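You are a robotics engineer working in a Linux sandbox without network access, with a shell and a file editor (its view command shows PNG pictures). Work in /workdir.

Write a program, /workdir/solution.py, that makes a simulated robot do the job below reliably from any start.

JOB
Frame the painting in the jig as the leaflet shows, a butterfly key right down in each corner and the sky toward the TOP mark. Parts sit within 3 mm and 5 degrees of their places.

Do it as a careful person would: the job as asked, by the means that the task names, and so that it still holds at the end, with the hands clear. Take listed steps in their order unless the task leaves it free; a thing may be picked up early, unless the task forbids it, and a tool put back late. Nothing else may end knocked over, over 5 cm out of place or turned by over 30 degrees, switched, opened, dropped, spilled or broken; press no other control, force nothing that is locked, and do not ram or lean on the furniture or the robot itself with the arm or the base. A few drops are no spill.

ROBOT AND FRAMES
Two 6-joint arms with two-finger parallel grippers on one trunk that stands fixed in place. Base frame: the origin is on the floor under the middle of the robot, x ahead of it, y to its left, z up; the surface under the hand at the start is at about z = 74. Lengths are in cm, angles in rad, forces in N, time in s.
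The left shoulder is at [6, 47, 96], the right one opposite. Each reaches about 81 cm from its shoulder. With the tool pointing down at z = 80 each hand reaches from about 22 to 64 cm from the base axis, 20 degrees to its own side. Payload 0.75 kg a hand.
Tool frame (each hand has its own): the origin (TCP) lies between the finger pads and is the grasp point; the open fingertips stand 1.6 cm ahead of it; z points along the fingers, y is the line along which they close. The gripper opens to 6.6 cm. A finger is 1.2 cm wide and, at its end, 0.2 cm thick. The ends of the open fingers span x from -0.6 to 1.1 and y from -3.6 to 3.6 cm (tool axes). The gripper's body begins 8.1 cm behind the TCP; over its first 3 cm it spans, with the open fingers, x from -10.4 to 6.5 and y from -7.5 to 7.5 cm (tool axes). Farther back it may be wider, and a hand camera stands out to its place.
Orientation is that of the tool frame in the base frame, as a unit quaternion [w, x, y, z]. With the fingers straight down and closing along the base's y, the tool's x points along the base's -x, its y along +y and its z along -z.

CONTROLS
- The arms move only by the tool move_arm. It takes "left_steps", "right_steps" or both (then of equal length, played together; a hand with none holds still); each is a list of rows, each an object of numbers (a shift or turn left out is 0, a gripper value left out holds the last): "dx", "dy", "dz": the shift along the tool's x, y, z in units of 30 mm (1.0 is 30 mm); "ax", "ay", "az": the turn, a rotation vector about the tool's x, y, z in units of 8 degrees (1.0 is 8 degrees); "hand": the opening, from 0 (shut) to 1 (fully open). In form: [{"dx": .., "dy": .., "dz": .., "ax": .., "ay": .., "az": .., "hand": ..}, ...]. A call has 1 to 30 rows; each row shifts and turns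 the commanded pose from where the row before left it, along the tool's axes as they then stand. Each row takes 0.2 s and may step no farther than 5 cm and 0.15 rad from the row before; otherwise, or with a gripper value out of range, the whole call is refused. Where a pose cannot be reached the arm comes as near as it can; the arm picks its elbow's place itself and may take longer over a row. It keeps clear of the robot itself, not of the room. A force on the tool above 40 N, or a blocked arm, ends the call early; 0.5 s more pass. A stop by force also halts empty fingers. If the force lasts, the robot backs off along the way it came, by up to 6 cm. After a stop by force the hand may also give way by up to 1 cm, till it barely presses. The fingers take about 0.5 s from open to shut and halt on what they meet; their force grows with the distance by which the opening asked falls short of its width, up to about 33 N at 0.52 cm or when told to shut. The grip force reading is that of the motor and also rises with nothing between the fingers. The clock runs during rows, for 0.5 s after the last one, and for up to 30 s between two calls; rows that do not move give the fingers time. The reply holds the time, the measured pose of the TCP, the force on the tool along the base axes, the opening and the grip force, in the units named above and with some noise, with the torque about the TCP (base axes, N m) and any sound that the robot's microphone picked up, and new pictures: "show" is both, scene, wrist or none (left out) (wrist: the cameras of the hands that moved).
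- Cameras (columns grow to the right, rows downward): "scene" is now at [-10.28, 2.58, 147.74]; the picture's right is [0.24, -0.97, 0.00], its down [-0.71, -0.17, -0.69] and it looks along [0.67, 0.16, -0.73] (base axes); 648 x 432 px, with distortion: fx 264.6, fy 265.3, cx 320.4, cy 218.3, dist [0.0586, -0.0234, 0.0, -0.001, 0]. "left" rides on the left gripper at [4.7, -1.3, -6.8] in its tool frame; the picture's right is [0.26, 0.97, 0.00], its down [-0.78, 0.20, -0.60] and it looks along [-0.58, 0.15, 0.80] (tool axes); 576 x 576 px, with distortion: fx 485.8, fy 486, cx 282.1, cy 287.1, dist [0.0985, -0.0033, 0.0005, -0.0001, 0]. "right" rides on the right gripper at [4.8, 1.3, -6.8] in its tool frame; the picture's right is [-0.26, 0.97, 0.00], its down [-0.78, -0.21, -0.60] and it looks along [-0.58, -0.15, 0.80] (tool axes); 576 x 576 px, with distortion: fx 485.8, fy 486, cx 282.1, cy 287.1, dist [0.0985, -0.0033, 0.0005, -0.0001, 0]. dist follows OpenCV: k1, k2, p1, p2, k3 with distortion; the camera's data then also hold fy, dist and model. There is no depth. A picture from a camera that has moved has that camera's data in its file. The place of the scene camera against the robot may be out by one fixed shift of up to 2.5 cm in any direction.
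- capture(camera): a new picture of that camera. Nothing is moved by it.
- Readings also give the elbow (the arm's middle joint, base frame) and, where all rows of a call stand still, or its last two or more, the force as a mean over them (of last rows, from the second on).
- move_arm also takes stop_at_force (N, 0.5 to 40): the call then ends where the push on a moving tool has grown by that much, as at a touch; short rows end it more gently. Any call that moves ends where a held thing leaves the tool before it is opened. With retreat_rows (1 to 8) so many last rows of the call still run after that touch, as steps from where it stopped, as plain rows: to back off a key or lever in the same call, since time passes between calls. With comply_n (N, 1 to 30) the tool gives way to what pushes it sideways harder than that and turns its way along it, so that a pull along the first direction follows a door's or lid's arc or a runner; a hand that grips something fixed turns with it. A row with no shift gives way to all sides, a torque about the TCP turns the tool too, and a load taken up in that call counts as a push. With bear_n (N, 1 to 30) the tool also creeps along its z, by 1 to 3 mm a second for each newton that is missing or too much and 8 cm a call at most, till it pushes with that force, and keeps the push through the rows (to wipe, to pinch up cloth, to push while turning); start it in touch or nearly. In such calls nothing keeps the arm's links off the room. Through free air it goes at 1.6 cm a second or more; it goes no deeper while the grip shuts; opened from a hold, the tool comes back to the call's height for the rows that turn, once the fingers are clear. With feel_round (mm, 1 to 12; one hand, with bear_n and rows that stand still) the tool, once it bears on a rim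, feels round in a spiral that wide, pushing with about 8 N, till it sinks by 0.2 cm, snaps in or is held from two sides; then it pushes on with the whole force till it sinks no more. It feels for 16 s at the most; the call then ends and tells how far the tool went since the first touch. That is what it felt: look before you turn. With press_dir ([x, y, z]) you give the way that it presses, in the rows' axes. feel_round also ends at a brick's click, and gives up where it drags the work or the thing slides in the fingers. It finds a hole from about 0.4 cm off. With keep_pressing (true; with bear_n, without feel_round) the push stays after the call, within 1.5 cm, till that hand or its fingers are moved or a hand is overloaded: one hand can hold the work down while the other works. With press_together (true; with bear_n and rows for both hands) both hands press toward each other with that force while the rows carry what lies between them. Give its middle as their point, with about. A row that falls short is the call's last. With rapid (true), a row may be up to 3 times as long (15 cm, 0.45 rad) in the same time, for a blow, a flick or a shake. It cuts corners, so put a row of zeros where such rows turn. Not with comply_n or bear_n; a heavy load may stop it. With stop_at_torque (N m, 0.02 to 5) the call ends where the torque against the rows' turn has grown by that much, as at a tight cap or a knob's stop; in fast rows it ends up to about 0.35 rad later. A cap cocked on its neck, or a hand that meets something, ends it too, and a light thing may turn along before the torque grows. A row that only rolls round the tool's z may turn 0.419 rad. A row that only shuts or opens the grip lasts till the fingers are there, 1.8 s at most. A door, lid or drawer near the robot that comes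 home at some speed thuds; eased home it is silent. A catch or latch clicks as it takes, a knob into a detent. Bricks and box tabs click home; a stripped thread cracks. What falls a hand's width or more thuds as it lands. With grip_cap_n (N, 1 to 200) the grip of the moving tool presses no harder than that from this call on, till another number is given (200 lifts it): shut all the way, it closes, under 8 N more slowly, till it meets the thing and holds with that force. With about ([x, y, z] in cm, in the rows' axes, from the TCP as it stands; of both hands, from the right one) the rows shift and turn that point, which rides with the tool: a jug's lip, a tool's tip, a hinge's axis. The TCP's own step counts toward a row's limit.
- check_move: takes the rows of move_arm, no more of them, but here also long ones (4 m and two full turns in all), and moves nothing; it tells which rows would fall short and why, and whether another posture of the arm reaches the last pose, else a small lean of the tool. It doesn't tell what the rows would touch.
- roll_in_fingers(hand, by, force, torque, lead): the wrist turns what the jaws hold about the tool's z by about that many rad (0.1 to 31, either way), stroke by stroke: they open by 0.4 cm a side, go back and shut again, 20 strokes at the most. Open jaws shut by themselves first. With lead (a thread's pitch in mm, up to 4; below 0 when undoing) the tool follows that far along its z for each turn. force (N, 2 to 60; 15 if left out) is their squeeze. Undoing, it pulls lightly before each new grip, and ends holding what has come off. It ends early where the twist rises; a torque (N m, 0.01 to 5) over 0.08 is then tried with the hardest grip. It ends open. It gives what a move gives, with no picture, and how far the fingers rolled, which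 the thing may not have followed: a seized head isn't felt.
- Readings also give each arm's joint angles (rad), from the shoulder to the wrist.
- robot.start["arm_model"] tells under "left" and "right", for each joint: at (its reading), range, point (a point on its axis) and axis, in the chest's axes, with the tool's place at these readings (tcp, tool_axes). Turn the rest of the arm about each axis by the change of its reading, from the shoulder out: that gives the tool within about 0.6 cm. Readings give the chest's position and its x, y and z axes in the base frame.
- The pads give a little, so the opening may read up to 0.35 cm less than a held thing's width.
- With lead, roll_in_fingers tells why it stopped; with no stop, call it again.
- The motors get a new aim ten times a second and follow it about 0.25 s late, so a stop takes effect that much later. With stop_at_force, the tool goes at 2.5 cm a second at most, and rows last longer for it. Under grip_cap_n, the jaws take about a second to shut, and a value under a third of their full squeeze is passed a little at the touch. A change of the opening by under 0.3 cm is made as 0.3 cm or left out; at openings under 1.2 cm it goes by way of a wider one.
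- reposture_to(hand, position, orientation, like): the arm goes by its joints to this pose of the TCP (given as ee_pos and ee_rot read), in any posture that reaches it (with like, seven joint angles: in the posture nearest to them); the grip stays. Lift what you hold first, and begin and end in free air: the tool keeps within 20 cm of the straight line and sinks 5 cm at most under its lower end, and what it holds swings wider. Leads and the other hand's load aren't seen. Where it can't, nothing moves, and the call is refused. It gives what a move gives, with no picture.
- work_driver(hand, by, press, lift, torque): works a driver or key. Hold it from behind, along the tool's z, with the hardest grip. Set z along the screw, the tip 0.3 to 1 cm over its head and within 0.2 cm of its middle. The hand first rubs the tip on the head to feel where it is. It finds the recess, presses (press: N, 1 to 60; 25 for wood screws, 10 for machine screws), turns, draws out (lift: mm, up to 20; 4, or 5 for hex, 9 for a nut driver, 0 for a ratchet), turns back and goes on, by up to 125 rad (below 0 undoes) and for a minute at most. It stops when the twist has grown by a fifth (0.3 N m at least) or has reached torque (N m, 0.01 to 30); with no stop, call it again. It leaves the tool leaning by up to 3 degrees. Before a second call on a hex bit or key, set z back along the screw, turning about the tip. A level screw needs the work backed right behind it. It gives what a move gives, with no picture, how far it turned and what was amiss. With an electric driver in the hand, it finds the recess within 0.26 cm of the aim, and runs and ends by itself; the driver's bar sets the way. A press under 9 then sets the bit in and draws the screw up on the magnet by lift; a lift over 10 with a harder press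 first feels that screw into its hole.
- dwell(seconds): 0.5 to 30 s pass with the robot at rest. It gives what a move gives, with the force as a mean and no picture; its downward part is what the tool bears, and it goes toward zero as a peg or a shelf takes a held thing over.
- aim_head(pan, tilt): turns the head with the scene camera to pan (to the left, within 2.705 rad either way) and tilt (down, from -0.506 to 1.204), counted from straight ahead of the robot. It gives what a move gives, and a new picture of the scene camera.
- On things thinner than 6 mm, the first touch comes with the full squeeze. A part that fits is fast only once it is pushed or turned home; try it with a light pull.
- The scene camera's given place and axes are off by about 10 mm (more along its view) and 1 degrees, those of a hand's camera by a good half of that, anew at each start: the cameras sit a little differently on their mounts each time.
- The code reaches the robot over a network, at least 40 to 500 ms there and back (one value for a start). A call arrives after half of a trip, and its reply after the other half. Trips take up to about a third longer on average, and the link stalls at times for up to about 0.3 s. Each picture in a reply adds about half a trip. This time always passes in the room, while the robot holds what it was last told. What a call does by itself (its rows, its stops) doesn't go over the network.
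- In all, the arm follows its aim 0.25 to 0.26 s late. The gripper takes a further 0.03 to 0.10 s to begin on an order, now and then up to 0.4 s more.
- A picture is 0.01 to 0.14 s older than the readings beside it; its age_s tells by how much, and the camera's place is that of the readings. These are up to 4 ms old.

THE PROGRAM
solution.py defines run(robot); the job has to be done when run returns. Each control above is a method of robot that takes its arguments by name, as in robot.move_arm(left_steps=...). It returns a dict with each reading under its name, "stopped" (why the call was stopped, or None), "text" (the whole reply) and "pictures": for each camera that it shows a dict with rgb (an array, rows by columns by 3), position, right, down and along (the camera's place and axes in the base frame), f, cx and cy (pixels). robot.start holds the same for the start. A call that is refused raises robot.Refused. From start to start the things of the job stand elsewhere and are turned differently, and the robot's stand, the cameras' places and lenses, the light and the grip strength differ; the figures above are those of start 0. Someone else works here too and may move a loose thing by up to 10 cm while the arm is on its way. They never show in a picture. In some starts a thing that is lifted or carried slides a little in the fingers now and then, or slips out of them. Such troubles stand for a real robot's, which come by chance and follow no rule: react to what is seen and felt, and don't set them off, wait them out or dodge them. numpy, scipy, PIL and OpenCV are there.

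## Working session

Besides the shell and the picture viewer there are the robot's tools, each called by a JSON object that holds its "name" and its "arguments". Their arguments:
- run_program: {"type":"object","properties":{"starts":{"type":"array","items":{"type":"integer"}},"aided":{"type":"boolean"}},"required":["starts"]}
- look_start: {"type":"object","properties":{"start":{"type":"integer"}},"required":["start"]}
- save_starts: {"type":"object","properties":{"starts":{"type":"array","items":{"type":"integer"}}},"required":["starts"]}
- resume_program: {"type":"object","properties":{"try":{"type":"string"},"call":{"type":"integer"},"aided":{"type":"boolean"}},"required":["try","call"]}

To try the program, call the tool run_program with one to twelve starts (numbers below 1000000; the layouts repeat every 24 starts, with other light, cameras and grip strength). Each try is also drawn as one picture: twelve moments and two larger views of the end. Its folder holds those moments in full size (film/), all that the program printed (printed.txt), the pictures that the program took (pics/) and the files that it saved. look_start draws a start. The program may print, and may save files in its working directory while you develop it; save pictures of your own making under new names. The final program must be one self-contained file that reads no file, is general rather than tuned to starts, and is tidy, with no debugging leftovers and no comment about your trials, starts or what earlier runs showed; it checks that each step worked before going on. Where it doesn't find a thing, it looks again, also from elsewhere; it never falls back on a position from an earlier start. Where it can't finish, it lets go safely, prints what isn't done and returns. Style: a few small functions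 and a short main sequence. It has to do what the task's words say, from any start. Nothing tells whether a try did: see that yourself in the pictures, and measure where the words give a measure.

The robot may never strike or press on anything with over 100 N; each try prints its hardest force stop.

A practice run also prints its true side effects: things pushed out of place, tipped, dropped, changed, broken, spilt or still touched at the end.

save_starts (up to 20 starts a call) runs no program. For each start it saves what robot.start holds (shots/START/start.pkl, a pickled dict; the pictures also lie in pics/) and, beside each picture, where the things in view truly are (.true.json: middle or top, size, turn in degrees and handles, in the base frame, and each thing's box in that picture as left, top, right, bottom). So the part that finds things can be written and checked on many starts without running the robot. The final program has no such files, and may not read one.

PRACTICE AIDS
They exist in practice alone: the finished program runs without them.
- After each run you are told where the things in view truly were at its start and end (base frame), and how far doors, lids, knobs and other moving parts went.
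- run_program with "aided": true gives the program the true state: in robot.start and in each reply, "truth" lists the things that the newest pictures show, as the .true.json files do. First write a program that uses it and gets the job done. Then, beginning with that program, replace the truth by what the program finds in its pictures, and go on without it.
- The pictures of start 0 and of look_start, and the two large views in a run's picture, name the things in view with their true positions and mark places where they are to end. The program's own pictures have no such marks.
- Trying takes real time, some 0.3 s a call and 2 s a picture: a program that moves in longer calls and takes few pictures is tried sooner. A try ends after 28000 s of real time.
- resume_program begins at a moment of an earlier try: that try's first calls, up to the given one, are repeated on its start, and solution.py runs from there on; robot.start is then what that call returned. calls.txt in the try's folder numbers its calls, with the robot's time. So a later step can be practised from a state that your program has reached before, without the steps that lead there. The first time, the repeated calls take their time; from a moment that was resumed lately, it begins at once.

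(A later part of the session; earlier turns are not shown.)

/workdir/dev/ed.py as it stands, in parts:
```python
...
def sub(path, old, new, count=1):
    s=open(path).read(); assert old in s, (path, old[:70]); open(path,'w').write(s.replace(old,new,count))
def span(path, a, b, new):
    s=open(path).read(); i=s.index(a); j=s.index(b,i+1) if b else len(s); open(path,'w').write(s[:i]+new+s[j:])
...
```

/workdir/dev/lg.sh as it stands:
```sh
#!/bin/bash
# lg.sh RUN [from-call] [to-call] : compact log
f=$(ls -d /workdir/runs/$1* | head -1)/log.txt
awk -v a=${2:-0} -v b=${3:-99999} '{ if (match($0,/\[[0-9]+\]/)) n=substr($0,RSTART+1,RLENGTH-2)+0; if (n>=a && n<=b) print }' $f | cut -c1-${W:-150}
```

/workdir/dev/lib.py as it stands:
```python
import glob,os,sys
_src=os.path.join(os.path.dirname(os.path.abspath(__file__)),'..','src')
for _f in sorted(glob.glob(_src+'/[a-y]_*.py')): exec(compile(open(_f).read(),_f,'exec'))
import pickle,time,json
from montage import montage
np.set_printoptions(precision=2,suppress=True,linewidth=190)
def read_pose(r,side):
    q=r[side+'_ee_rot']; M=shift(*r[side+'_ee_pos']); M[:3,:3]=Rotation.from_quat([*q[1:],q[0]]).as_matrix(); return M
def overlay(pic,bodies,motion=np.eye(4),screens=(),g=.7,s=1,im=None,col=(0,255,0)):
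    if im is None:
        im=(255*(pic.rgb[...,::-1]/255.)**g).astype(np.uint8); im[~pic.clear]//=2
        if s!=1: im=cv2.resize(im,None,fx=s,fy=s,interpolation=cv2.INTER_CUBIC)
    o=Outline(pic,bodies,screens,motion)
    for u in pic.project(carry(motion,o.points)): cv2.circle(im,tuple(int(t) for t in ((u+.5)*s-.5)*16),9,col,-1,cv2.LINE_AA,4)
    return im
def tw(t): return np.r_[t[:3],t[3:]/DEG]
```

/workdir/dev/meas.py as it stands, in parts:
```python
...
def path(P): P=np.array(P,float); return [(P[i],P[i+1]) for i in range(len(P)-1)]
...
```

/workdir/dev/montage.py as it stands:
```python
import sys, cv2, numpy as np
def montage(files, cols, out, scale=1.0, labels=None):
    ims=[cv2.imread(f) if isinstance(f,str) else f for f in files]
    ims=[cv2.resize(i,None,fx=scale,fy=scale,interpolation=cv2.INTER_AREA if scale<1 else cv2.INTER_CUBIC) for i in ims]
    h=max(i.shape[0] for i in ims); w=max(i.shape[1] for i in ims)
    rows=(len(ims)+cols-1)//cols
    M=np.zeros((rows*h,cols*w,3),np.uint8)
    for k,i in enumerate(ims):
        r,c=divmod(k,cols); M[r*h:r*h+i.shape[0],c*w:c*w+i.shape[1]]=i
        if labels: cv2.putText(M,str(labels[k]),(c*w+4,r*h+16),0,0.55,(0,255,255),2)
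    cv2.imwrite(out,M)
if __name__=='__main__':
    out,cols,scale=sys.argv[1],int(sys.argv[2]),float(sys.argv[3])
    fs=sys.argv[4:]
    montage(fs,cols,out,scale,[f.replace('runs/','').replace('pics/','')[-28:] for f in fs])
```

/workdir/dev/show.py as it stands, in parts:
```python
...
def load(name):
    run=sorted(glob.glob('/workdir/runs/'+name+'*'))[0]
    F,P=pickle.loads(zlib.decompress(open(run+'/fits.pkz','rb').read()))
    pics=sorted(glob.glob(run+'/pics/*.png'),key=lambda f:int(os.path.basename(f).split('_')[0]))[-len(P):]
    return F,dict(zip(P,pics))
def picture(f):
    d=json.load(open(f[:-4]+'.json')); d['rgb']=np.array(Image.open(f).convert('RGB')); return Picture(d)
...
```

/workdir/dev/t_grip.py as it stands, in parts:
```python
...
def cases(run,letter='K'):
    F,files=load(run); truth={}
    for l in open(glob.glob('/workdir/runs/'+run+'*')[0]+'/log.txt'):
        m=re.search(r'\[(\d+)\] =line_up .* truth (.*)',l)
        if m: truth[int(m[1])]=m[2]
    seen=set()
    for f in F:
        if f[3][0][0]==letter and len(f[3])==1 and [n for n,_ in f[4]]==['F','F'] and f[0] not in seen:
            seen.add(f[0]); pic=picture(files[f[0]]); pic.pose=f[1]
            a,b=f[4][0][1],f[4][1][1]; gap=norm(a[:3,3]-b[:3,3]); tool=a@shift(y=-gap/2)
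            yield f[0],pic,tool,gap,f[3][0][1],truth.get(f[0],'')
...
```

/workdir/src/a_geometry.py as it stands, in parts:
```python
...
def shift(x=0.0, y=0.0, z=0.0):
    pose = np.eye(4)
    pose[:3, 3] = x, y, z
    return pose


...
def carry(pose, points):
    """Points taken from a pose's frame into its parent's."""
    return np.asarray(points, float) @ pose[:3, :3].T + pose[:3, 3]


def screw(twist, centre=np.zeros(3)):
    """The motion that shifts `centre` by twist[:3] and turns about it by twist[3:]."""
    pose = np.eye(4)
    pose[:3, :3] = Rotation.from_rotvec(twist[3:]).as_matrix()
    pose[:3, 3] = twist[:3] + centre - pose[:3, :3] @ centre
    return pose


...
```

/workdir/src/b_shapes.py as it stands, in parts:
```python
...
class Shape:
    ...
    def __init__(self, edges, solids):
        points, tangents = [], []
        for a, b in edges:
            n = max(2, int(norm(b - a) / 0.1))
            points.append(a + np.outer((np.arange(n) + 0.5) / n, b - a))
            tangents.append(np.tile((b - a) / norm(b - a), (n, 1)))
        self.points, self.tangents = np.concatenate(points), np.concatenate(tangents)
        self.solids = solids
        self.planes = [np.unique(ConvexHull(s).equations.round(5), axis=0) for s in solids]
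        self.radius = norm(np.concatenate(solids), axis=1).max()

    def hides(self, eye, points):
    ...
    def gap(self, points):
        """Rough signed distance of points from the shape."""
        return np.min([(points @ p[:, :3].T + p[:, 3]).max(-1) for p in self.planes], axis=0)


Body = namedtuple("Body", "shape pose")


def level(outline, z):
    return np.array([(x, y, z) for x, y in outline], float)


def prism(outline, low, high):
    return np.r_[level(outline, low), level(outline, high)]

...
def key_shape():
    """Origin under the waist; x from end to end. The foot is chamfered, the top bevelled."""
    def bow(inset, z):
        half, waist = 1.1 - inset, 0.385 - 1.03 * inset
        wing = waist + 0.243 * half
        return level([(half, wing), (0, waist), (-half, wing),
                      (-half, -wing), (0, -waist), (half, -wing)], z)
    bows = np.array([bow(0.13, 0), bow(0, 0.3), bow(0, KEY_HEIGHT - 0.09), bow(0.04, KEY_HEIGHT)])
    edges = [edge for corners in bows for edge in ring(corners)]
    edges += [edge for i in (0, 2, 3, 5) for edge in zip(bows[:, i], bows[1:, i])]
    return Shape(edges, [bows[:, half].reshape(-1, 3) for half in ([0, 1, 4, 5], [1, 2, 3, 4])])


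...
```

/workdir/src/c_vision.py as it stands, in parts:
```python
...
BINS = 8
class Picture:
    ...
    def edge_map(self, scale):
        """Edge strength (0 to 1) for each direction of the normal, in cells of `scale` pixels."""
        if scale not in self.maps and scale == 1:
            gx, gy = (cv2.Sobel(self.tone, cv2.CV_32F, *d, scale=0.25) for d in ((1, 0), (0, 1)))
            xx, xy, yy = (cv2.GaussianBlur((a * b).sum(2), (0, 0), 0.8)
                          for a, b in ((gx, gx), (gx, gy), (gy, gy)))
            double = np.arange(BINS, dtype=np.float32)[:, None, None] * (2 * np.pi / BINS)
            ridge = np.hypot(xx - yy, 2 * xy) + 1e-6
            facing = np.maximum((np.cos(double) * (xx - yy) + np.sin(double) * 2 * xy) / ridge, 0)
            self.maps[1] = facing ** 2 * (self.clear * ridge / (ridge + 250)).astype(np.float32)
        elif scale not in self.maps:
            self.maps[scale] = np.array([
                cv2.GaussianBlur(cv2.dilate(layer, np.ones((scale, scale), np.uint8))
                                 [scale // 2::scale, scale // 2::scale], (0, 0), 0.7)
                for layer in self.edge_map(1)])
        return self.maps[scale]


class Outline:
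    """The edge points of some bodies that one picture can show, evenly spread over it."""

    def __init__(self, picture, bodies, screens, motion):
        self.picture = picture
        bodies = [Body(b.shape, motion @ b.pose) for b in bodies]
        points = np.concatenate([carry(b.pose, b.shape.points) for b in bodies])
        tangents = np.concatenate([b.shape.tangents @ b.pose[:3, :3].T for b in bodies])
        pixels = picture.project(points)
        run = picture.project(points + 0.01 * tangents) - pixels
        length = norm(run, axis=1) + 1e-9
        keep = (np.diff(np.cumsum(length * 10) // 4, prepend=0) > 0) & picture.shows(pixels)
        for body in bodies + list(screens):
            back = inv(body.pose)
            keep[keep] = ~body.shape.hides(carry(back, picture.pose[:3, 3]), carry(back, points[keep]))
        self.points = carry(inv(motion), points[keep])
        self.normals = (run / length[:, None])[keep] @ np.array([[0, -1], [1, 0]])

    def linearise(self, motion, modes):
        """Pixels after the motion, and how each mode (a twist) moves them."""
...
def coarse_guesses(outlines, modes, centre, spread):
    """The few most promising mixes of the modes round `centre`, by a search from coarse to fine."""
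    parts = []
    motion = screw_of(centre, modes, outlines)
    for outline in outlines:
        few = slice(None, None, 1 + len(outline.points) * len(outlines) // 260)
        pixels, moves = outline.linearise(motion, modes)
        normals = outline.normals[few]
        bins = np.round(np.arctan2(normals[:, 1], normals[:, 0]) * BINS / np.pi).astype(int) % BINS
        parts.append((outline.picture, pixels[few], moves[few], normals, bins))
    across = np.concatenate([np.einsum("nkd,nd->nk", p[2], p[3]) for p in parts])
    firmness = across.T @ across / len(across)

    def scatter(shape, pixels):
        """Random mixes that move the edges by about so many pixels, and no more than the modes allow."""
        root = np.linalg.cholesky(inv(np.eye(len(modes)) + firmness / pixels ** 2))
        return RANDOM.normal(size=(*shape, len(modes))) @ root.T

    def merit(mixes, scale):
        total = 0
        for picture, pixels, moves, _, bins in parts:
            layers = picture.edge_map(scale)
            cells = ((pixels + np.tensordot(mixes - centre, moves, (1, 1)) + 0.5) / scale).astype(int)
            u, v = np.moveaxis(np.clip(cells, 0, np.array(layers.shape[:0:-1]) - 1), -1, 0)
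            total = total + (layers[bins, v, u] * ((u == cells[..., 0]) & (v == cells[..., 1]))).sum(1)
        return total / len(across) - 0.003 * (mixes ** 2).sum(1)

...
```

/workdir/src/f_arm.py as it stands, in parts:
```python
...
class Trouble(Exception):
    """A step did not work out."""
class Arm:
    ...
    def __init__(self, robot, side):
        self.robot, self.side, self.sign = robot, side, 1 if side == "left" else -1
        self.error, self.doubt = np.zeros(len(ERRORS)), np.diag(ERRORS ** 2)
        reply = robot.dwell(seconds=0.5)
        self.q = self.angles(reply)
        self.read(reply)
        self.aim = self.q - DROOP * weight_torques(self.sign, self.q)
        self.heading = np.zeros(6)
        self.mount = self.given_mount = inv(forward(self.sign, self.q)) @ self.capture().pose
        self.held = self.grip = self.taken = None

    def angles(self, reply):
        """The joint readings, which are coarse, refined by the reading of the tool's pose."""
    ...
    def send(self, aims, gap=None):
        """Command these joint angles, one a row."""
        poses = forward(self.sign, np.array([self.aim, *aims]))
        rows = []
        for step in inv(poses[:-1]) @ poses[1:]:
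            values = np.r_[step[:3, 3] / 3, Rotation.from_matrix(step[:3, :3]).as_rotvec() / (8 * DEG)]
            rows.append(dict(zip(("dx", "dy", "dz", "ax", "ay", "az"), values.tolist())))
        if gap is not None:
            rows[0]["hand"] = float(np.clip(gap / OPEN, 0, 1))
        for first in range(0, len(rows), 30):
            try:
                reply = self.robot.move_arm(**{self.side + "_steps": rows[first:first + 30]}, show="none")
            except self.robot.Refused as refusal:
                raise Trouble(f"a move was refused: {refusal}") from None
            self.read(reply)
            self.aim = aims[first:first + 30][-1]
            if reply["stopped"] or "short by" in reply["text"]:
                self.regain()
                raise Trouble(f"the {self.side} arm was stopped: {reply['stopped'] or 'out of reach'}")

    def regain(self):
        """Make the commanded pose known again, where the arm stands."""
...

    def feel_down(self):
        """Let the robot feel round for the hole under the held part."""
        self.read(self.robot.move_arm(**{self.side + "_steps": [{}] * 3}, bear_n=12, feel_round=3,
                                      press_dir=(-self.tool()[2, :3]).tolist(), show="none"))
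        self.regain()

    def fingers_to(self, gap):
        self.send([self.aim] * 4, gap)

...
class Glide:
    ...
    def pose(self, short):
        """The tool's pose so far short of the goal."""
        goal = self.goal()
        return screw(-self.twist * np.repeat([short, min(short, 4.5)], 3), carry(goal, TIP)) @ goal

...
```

```bash
cd /workdir && ls runs | tr '\n' ' '; echo; for d in runs/*; do [ -f $d/log.txt ] && grep -H "STOP [^Nb]" $d/log.txt | grep -iv "force" | cut -c1-260; done | sed 's/runs\///; s/\/log.txt//' | head -40
```

```text
002_start1 004_start0 005_start12 006_start12 006_start36 007_start1 007_start2 007_start3 008_start12 009_start12 010_start12 011_start12 012_start12 013_start12 014_start12 015_start12 016_start12 017_start12 018_start12 019_start12 020_start12 021_start12 022_start12 023_start12 024_start12 025_start12 026_start0 026_start1 026_start10 026_start7 027_start24 027_start25 027_start26 027_start27 027_start28 027_start29 027_start30 027_start31 027_start32 027_start33 027_start34 027_start35 028_start37 028_start38 028_start41 028_start44 028_start47 029_start41 030_start41 
028_start44:      [99] STOP stopped in row 5 (left hand): the held thing left the tool; the commanded pose is now the measured one ["left joints allow a turn about the tool's z of: [5.411, -0.524]", 'stopped in row 5 (left hand): the held thing le
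028_start44:  [561] STOP stopped in row 4 (left hand): the held thing left the tool; the commanded pose is now the measured one ["left joints allow a turn about the tool's z of: [1.396, -4.538]", 'stops so far: 3, the hardest at 46 N', 'stopped in
028_start44:  [576] STOP stopped in row 4 (left hand): the held thing left the tool; the commanded pose is now the measured one ["left joints allow a turn about the tool's z of: [3.316, -2.618]", 'stops so far: 3, the hardest at 46 N', 'stopped in
028_start44:  [590] STOP stopped in row 4 (left hand): the held thing left the tool; the commanded pose is now the measured one ["left joints allow a turn about the tool's z of: [1.396, -4.538]", 'stops so far: 3, the hardest at 46 N', 'stopped in
028_start44:    [606] STOP stopped in row 6 (left hand): the held thing left the tool; the commanded pose is now the measured one ["left joints allow a turn about the tool's z of: [0.175, -5.934]", 'stops so far: 3, the hardest at 46 N', 'stopped 
028_start47:  [218] STOP stopped in row 4 (right hand): the held thing left the tool; the commanded pose is now the measured one ["right joints allow a turn about the tool's z of: [1.745, -4.363]", 'stopped in row 4 (right hand): the held thing le
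028_start47:  [235] STOP stopped in row 5 (right hand): the held thing left the tool; the commanded pose is now the measured one ["right joints allow a turn about the tool's z of: [4.712, -1.222]", 'stopped in row 5 (right hand): the held thing le
028_start47:    [257] STOP stopped in row 7 (right hand): the held thing left the tool; the commanded pose is now the measured one ["right joints allow a turn about the tool's z of: [0.349, -5.585]", 'stopped in row 7 (right hand): the held thing 
```

```bash
cd /workdir && ls runs/028_start44 | head -30; grep -l "left the tool" runs/*/*.txt; for d in runs/02[6-7]*; do echo "$d: $(grep -c . $d/log.txt) $(tail -1 $d/log.txt) | $(head -c 200 $d/printed.txt | tr '\n' ';')"; done; grep "\[99\] STOP" runs/028_start44/log.txt
```

```text
calls.txt
film
film.png
fits.pkz
log.txt
pics
printed.txt
solution.py
state_26.pkz
state_548.pkz
state_81.pkz
runs/014_start12/log.txt
runs/014_start12/printed.txt
runs/028_start44/log.txt
runs/028_start44/printed.txt
runs/028_start47/log.txt
runs/028_start47/printed.txt
runs/026_start0: 968 [482] #### end t=907 real=785 | right rail: the rail is not where it was;Stopped: the top right key could not be fitted;
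runs/026_start1: 332 [149] #### end t=289 real=260 | left rail: it does not sit right;right rail: no hand can get at the rail;right rail: no hand can get at the rail;right rail: no hand can get at the rail;right rail: no hand can get at the rail;right r
runs/026_start10: 268 [112] #### end t=249 real=219 | right rail: no hand can get at the rail;right rail: no hand can get at the rail;right rail: no hand can get at the rail;right rail: no hand can get at the rail;right rail: no hand can get at the rail;
runs/026_start7: 675 [306] #### end t=614 real=509 | bottom left key: no hand can get at the key;bottom left key: no hand can get at the key;bottom left key: no hand can get at the key;bottom left key: no hand can get at the key;bottom left key: no hand
runs/027_start24: 260 [46] #### end t=110 real=207 | k?rrrrkkkkbs;
runs/027_start25: 628 [90] #### end t=286 real=377 | no spruce panel is to be found;rrrrkkkbbkrkr;
runs/027_start26: 266 [47] #### end t=124 real=196 | k?k?rrrrkkkkbs;
runs/027_start27: 656 [84] #### end t=268 real=384 | no spruce panel is to be found;rrrkkbkkbrr;
runs/027_start28: 554 [83] #### end t=261 real=347 | no spruce panel is to be found;rrrkkkbbrrk;
runs/027_start29: 255 [44] #### end t=129 real=218 | k?rrrrkkkkbs;
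runs/027_start30: 545 [89] #### end t=284 real=354 | no spruce panel is to be found;rrrrkkkkbb;
runs/027_start31: 570 [87] #### end t=285 real=358 | no spruce panel is to be found;rrrkkkkbbkrkk;
runs/027_start32: 190 [42] #### end t=125 real=185 | k?rrrkskkkkb;
runs/027_start33: 538 [84] #### end t=253 real=341 | no spruce panel is to be found;brrrrkkkkb;
runs/027_start34: 537 [80] #### end t=234 real=337 | no spruce panel is to be found;rrrrkrkkkbbrrkr;
runs/027_start35: 630 [86] #### end t=250 real=359 | no spruce panel is to be found;rrrrkkkkbbk;
      [99] STOP stopped in row 5 (left hand): the held thing left the tool; the commanded pose is now the measured one ["left joints allow a turn about the tool's z of: [5.411, -0.524]", 'stopped in row 5 (left hand): the held thing left the tool; the commanded pose is now the measured one'] None
```

```bash
cd /workdir && W=170 dev/lg.sh 028_start44 78 101 | cut -c1-150 | grep -v "=align" | head -40; cat dev/show.py | head -40; cat dev/st.py
```

```text
[80] =fingers_to 6.60 -> 6.58
[81] =misfit [0.16 0.  ] off (0.13 -0.05 -0.06 y0.0 t0.4) [([57.2, -1.9, 76.1], 90.0, 0)]
[81] #### fill bottom rail t=175 real=223
[81] pick left rail (42.32 13.59 74.00 y-2.2 t0.0) tilt -10 x -1.3 w 3.0
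  [82] =route r q[-0.15 -0.52  2.19  0.    1.47 -0.15] miss [ 5.  8. -5.  1.  3.  5.]
  [83] =route l q[ 0.82  0.56  1.55 -0.17  0.92 -2.28] miss [-2. -3. -5.  6.  8. -3.]
  [84] =check_part True (42.23 13.64 74.00 y-2.1 t0.0)
  [85] =to l 3.2 off [-0.06  0.2  -0.2 ] [0.4 0.1 0.3] F[ 2. -1.  1.]
  [86] =check_part True (42.23 13.64 74.00 y-2.1 t0.0)
  [87] =to l 1.2 off [ 0.19 -0.1   0.  ] [-0.2  0.  -0.1] F[ 0. -0.  2.]
  [89] =to l 1.2 off [-0.08 -0.04  0.  ] [-0.2  0.   0. ] F[0. 1. 2.]
  [89] on l 1.2 off [-0.08 -0.04  0.  ] [-0.2  0.   0. ] F[0. 1. 2.]
  [90] =on l 0.0 off [-0.14 -0.07 -0.01] [-0.2 -0.3 -0.2] F[ 1. -1.  2.]
  [91] =fingers_to 0.00 -> 2.91
[92] put bottom rail (41.25 0.22 75.20 y-89.5 t0.0)
  [95] =route l q[0.86 0.95 0.84 0.13 1.22 2.38] miss [ 1.  3. -3. -2.  6. -0.]
  [97] =to l 2.3 off [ 0.01  0.08 -0.14] [-0.  -0.3  0.1] F[ 1. -0.  1.]
      [99] STOP stopped in row 5 (left hand): the held thing left the tool; the commanded pose is now the measured one ["left joints allow a turn abou
      [100] TROUBLE the left arm was stopped: stopped in row 5 (left hand): the held thing left the tool; the commanded pose is now the measured one
    [100] TROUBLE the left arm was stopped: stopped in row 5 (left hand): the held thing left the tool; the commanded pose is now the measured one
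  [100] TROUBLE the left arm was stopped: stopped in row 5 (left hand): the held thing left the tool; the commanded pose is now the measured one
[101] =fingers_to 0.00 -> 0.00
"""show.py RUN call [call...] [o=0] [c=halfsize] [s=scale] [cols=n] [w=which shape letter]: montage of pictures with the last fits drawn"""
import sys; sys.path.insert(0,'/workdir/dev')
from lib import *
import zlib
from PIL import Image
SH=dict(R=RAIL,K=KEY,P=PANEL,J=JIG,F=FINGER)
def load(name):
    run=sorted(glob.glob('/workdir/runs/'+name+'*'))[0]
    F,P=pickle.loads(zlib.decompress(open(run+'/fits.pkz','rb').read()))
    pics=sorted(glob.glob(run+'/pics/*.png'),key=lambda f:int(os.path.basename(f).split('_')[0]))[-len(P):]
    return F,dict(zip(P,pics))
def picture(f):
    d=json.load(open(f[:-4]+'.json')); d['rgb']=np.array(Image.open(f).convert('RGB')); return Picture(d)
def bodies(l): return [Body(SH[n],p) for n,p in l]
if __name__=='__main__':
    opt=dict(a.split('=') for a in sys.argv[2:] if '=' in a); calls=[int(a) for a in sys.argv[2:] if '=' not in a]
    F,files=load(sys.argv[1]); ims=[]; s=float(opt.get('s',1))
    for c in calls:
        pic=picture(files[c]); fits=[f for f in F if f[0]==c]
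        im=cv2.resize((255*(pic.rgb[...,::-1]/255.)**.75).astype(np.uint8),None,fx=s,fy=s,interpolation=cv2.INTER_CUBIC); mid=pic.size/2
        best={}
        for f in fits:
            key=(''.join(n for n,_ in f[3]),tuple((f[3][0][1][:2,3]/3).round()))
            if key not in best or f[6][1]>best[key][6][1]: best[key]=f
        for (names,_),f in best.items():
            pic.pose=f[1]; col={'J':(0,255,0),'R':(255,255,0),'K':(0,0,255),'P':(255,0,255),'F':(0,255,255)}[names[0]]
            if names[0]==opt.get('w'): mid=pic.project(carry(f[6][0]@f[3][0][1],SH[names[0]].points.mean(0)))
            if opt.get('o','1')!='0' and (opt.get('o','1')=='1' or names[0] in opt['o']): overlay(pic,bodies(f[3]),f[6][0],bodies(f[4]),s=s,im=im,col=col)
        if 'c' in opt:
            h=int(opt['c']); u,v=np.clip(mid,h,pic.size-h); im=im[int((v-h)*s):int((v+h)*s),int((u-h)*s):int((u+h)*s)]
        ims.append(im)
    montage(ims,int(opt.get('cols',min(3,len(ims)))),'/workdir/dev/m.png',1.0,calls)
import sys; sys.path.insert(0,'/workdir/dev')
from lib import *
import zlib
def restore(run,call):
    st=pickle.loads(zlib.decompress(open(glob.glob('/workdir/runs/%s/state_%d.pkz'%(run,call))[0],'rb').read()))
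    b=Bench.__new__(Bench); b.arms=[]
    def part(name,d):
        p=Part({k.name:k for k in KINDS}[name],d['pose'],d['doubt']); vars(p).update(d); return p
    for d in st['arms']:
        a=Arm.__new__(Arm); vars(a).update(d); a.held=None; b.arms.append(a)
    b.jig=Body(JIG,st['jig']); b.extent=np.unpackbits(st['extent']).reshape(GRID.shape[:2])>0
    b.obstacles=(st['obstacles']/5+TABLE).astype(np.float32); b.head_fix=st['head_fix']; b.lost_at=np.zeros(2)
    b.loose=[part(*p) for p in st['loose']]; b.fitted={k:part(*p) for k,p in st['fitted'].items()}
    return b
def drawmap(b,without=None):
    h=b.room(without)[0]; im=cv2.applyColorMap(np.clip((h-TABLE)*12+40*(h>TABLE+.01),0,255).astype(np.uint8),cv2.COLORMAP_TURBO); im[~b.extent]//=2
    return cv2.resize(im[40:520,60:360].transpose(1,0,2)[::-1,::-1],None,fx=1.7,fy=1.7,interpolation=cv2.INTER_NEAREST)
```

```bash
cd /workdir && python3 - <<'E'
import sys; sys.path.insert(0,'dev')
from show import *
for r in ('028_start47','028_start44'):
    F,files=load(r); print(r,[c for c in sorted(files) if (r[-1]=='7' and 215<c<275) or (r[-1]=='4' and 95<c<135)])
E
cat dev/lib.py | head -50; cat dev/tru.py; python3 dev/show.py 028_start47 223 240 o=0 cols=2
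```

```text
028_start47 [223, 226, 228, 240, 242, 244, 252, 255, 261, 270]
028_start44 [96, 98, 104, 106, 109, 115, 117, 120, 123, 128, 133]
import glob,os,sys
_src=os.path.join(os.path.dirname(os.path.abspath(__file__)),'..','src')
for _f in sorted(glob.glob(_src+'/[a-y]_*.py')): exec(compile(open(_f).read(),_f,'exec'))
import pickle,time,json
from montage import montage
np.set_printoptions(precision=2,suppress=True,linewidth=190)
def read_pose(r,side):
    q=r[side+'_ee_rot']; M=shift(*r[side+'_ee_pos']); M[:3,:3]=Rotation.from_quat([*q[1:],q[0]]).as_matrix(); return M
def overlay(pic,bodies,motion=np.eye(4),screens=(),g=.7,s=1,im=None,col=(0,255,0)):
    if im is None:
        im=(255*(pic.rgb[...,::-1]/255.)**g).astype(np.uint8); im[~pic.clear]//=2
        if s!=1: im=cv2.resize(im,None,fx=s,fy=s,interpolation=cv2.INTER_CUBIC)
    o=Outline(pic,bodies,screens,motion)
    for u in pic.project(carry(motion,o.points)): cv2.circle(im,tuple(int(t) for t in ((u+.5)*s-.5)*16),9,col,-1,cv2.LINE_AA,4)
    return im
def tw(t): return np.r_[t[:3],t[3:]/DEG]
from st import *
from show import picture
KN={'walnut rail':RAILS,'butterfly key':KEYS,'barn panel':BARNS,'spruce panel':SPRUCES}
def things(start):
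    T={}
    for cam in ('scene','left','right'):
        for t in json.load(open('/workdir/shots/%d/pics/000_%s.true.json'%(start%24,cam)))['things']: T[tuple(t['centre'])]=t
    return list(T.values())
def true_parts(start,fix=np.eye(4)):
    out=[]
    for t in things(start):
        if t['name'] in KN:
            k=KN[t['name']]; P=planar(*t['centre'][:2],TABLE,t['yaw']*DEG)
            if k is RAILS: P=P@shift(y=-2.15)
            if k in (BARNS,SPRUCES): P=P@turn(2,np.pi/2)
            out.append(Part(k,fix@P,SEEN))
    return out
def mid(p): return carry(p.pose,[0,2.15*(p.kind is RAILS),0])[:2]
def frame_fix(b,start):
    T=true_parts(start); A=[];B_=[]
    for p in b.loose:
        if p.doubt<=SEEN:
            c=[t for t in T if t.shape is p.shape and norm(mid(t)-mid(p))<4.5]
            if c: A.append(mid(min(c,key=lambda t:norm(mid(t)-mid(p))))); B_.append(mid(p))
    A,B_=np.array(A),np.array(B_); w=np.ones(len(A),bool)
    for it in range(4):
        a,c=A[w]-A[w].mean(0),B_[w]-B_[w].mean(0); ang=np.arctan2((a[:,0]*c[:,1]-a[:,1]*c[:,0]).sum(),(a*c).sum())
        fix=shift(*B_[w].mean(0))@turn(2,ang)@shift(*-A[w].mean(0)); r=norm(carry(fix,np.c_[A,0*A[:,0]])[:,:2]-B_,axis=1); w=r<max(0.7,1.5*np.median(r))
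    return fix
def states(run): return sorted(int(f.split('_')[-1][:-4]) for f in glob.glob('/workdir/runs/%s/state_*.pkz'%run))
if __name__=='__main__':
  for run in sorted(glob.glob('/workdir/runs/%s_*'%sys.argv[1])):
    run=os.path.basename(run); start=int(run.split('start')[1]); b=restore(run,states(run)[-1]); fix=frame_fix(b,start); T=true_parts(start,fix); s=[]; used=[]
    for p in b.loose:
        c=[t for t in T if t.shape is p.shape and norm(mid(t)-mid(p))<2.5]
        if p.doubt>SEEN: continue
        if not c or c[0] in used: s.append('FALSE %s%s'%(p.kind.name[0],mid(p).round())); continue
        t=c[0]; used.append(t); dy=wrap(yaw_of(p.pose)-yaw_of(t.pose),np.pi if p.kind is KEYS else 2*np.pi)/DEG; d=norm(mid(t)-mid(p))
        if t.kind is not p.kind or d>.6 or abs(dy)>4: s.append('%s>%s %.1f %.0f'%(t.kind.name[0],p.kind.name[0],d,dy))
    print(start,'fix %s %.1f'%(carry(fix,[50,0,0])[:2]-[50,0],yaw_of(fix)/DEG),' | '.join(s+['MISS %s%s'%(t.kind.name[0],mid(t).round()) for t in T if t not in used]))
```

View /workdir/dev/m.png

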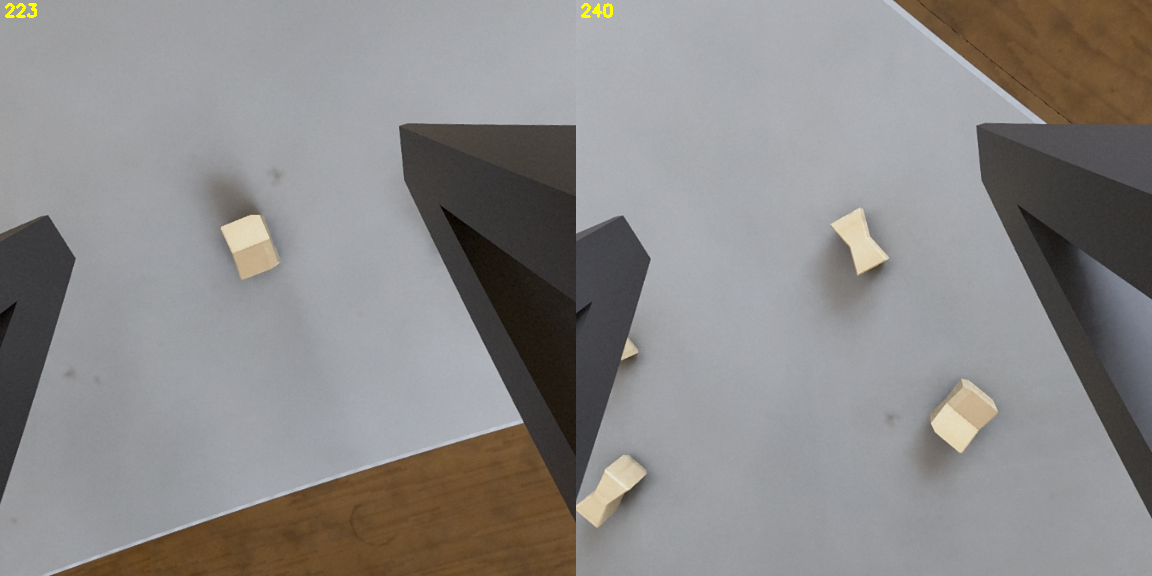

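```bash
cd /workdir && cp -r src /tmp/src_before_drop && cat dev/ed.py dev/build.py && python3 - <<'E'
import sys; sys.path.insert(0,'dev')
from ed import *
# ---- shapes
sub(B,'''        self.radius = norm(np.concatenate(solids), axis=1).max()
''','''        self.corners = np.concatenate(solids)
        self.middle, self.size = (self.corners.max(0) + self.corners.min(0)) / 2, np.ptp(self.corners, axis=0)
''')
sub(B,'''        return np.min([(points @ p[:, :3].T + p[:, 3]).max(-1) for p in self.planes], axis=0)
''','''        return np.min([(points @ p[:, :3].T + p[:, 3]).max(-1) for p in self.planes], axis=0)

    def lowered(self, pose, floor):
        """A pose shifted up or down until the shape touches a floor."""
        return shift(z=floor - carry(pose, self.corners)[:, 2].min()) @ pose

    def resting(self, pose, floor):
        """The nearest pose in which the shape lies on a floor with one of its six sides."""
        axis = pose[:3, np.abs(pose[2, :3]).argmax()]
        spin = Rotation.align_vectors([[0, 0, 1]], [axis * np.sign(axis[2])])[0].as_rotvec()
        return self.lowered(screw(np.r_[0, 0, 0, spin], carry(pose, self.middle)) @ pose, floor)
''')
sub(B,"for i in (0, 2, 3, 5) for edge in zip(bows[:, i], bows[1:, i])]","for i in range(6) for edge in zip(bows[:, i], bows[1:, i])]")
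# ---- vision
sub(C,'''        self.normals = (run / length[:, None])[keep] @ np.array([[0, -1], [1, 0]])
''','''        self.normals = (run / length[:, None])[keep] @ np.array([[0, -1], [1, 0]])
        self.bins = np.round(np.arctan2(self.normals[:, 1], self.normals[:, 0]) * BINS / np.pi).astype(int) % BINS
''')
sub(C,'''        normals = outline.normals[few]
        bins = np.round(np.arctan2(normals[:, 1], normals[:, 0]) * BINS / np.pi).astype(int) % BINS
        parts.append((outline.picture, pixels[few], moves[few], normals, bins))
''','''        parts.append((outline.picture, pixels[few], moves[few], outline.normals[few], outline.bins[few]))
''')
sub(C,'''            layers = picture.edge_map(scale)
            cells = ((pixels + np.tensordot(mixes - centre, moves, (1, 1)) + 0.5) / scale).astype(int)
            u, v = np.moveaxis(np.clip(cells, 0, np.array(layers.shape[:0:-1]) - 1), -1, 0)
            total = total + (layers[bins, v, u] * ((u == cells[..., 0]) & (v == cells[..., 1]))).sum(1)
''','''            total = total + picture.edge_sum(pixels + np.tensordot(mixes - centre, moves, (1, 1)), bins, scale)
''')
sub(C,'''        return self.maps[scale]

''','''        return self.maps[scale]

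    def edge_sum(self, pixels, bins, scale):
        """For each row of pixels, the summed strength of the edges there that run the given ways."""
        layers, cells = self.edge_map(scale), ((pixels + 0.5) / scale).astype(int)
        u, v = np.moveaxis(np.clip(cells, 0, np.array(layers.shape[:0:-1]) - 1), -1, 0)
        return (layers[bins, v, u] * ((u == cells[..., 0]) & (v == cells[..., 1]))).sum(1)

''')
# ---- arm
sub(F,'''        self.held = self.grip = self.taken = None
''','''        self.held = self.grip = self.taken = None
        self.slipped = False
''')
sub(F,'''            if reply["stopped"] or "short by" in reply["text"]:
                self.regain()
                raise Trouble(f"the {self.side} arm was stopped: {reply['stopped'] or 'out of reach'}")
''','''            self.slipped = bool(self.held) and (self.gap < 0.4 or "left the tool" in reply["text"])
            if self.slipped or reply["stopped"] or "short by" in reply["text"]:
                self.regain()
                raise Trouble(f"the {self.held.kind.name} slipped out" if self.slipped else
                              f"the {self.side} arm was stopped: {reply['stopped'] or 'out of reach'}")
''')
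span(F,"    def feel_down(self):","    def fingers_to(self, gap):","")
E
grep -n "radius\|feel_down\|concatenate(.*solids)\|points.mean(0)" src/*.py dev/x_debug.py | cut -c1-150
```

```text
import os; os.chdir('/workdir')
def sub(path, old, new, count=1):
    s=open(path).read(); assert old in s, (path, old[:70]); open(path,'w').write(s.replace(old,new,count))
def span(path, a, b, new):
    s=open(path).read(); i=s.index(a); j=s.index(b,i+1) if b else len(s); open(path,'w').write(s[:i]+new+s[j:])
A,B,C,D,E_,F,G,H,I,J,K,Z=['src/'+f for f in sorted(os.listdir('src')) if f.endswith('.py')][:12]
X='dev/x_debug.py'
"""build.py [final] [stop=NAME] [resume=STATEFILE] [extra.py]: concatenates src modules (and the debug hooks) into solution.py"""
import glob,sys,os,base64
os.chdir('/workdir')
opt=dict((a.split('=',1)+[1])[:2] for a in sys.argv[1:])
s=''.join(open(f).read() for f in sorted(glob.glob('src/[a-z]_*.py'))).rstrip()+'\n'
if 'final' not in opt:
    blob=base64.b64encode(open(opt['resume'],'rb').read()) if 'resume' in opt else None
    s+='\n\nSTOP_BEFORE = %r\nRESUME = %r\n'%(opt.get('stop'),blob)+open('dev/x_debug.py').read()
    s+=''.join(open(f).read() for f in opt if f.endswith('.py'))
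open('solution.py','w').write(s); compile(s,'solution.py','exec')
src/b_shapes.py:15:        self.corners = np.concatenate(solids)
src/g_maps.py:9:def disc(radius):
src/g_maps.py:10:    return cv2.getStructuringElement(cv2.MORPH_ELLIPSE, (2 * int(round(radius)) + 1,) * 2)
src/h_bench.py:38:        return wobble(self.pose, [doubt, doubt, rise], np.array([rise, rise, doubt]) * 0.6 / max(self.shape.radius, 2.5))
src/h_bench.py:87:    middle = part.shape.points.mean(0)
src/i_plan.py:185:    corners = np.concatenate(part.shape.solids)
src/j_search.py:135:                inspect(bench, carry(hint.pose, hint.shape.points.mean(0)), 20 if kind is KEYS else 27)
src/k_skills.py:57:    corners = np.concatenate(arm.held.shape.solids)
src/k_skills.py:84:            arm.feel_down()
src/k_skills.py:189:            arm, q = vantage(bench, carry(part.pose, part.shape.points.mean(0)), distance, bench.arms, arm.q)
src/k_skills.py:201:    corners = np.concatenate(part.shape.solids)
dev/x_debug.py:42:_wrap('bear', lambda arm, p, f: '%s %s' % (f, carry(arm.tool(), p)), lambda r, arm, p, f: '%.2f %s' % (r, carry(arm.tool(), p)), Arm
dev/x_debug.py:56:def _tr(p): return [(t['centre'], t['yaw'], t['tilt']) for t in (_ST.get('truth') or []) if norm(np.array(t['centre']) - carry(p.pos
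```

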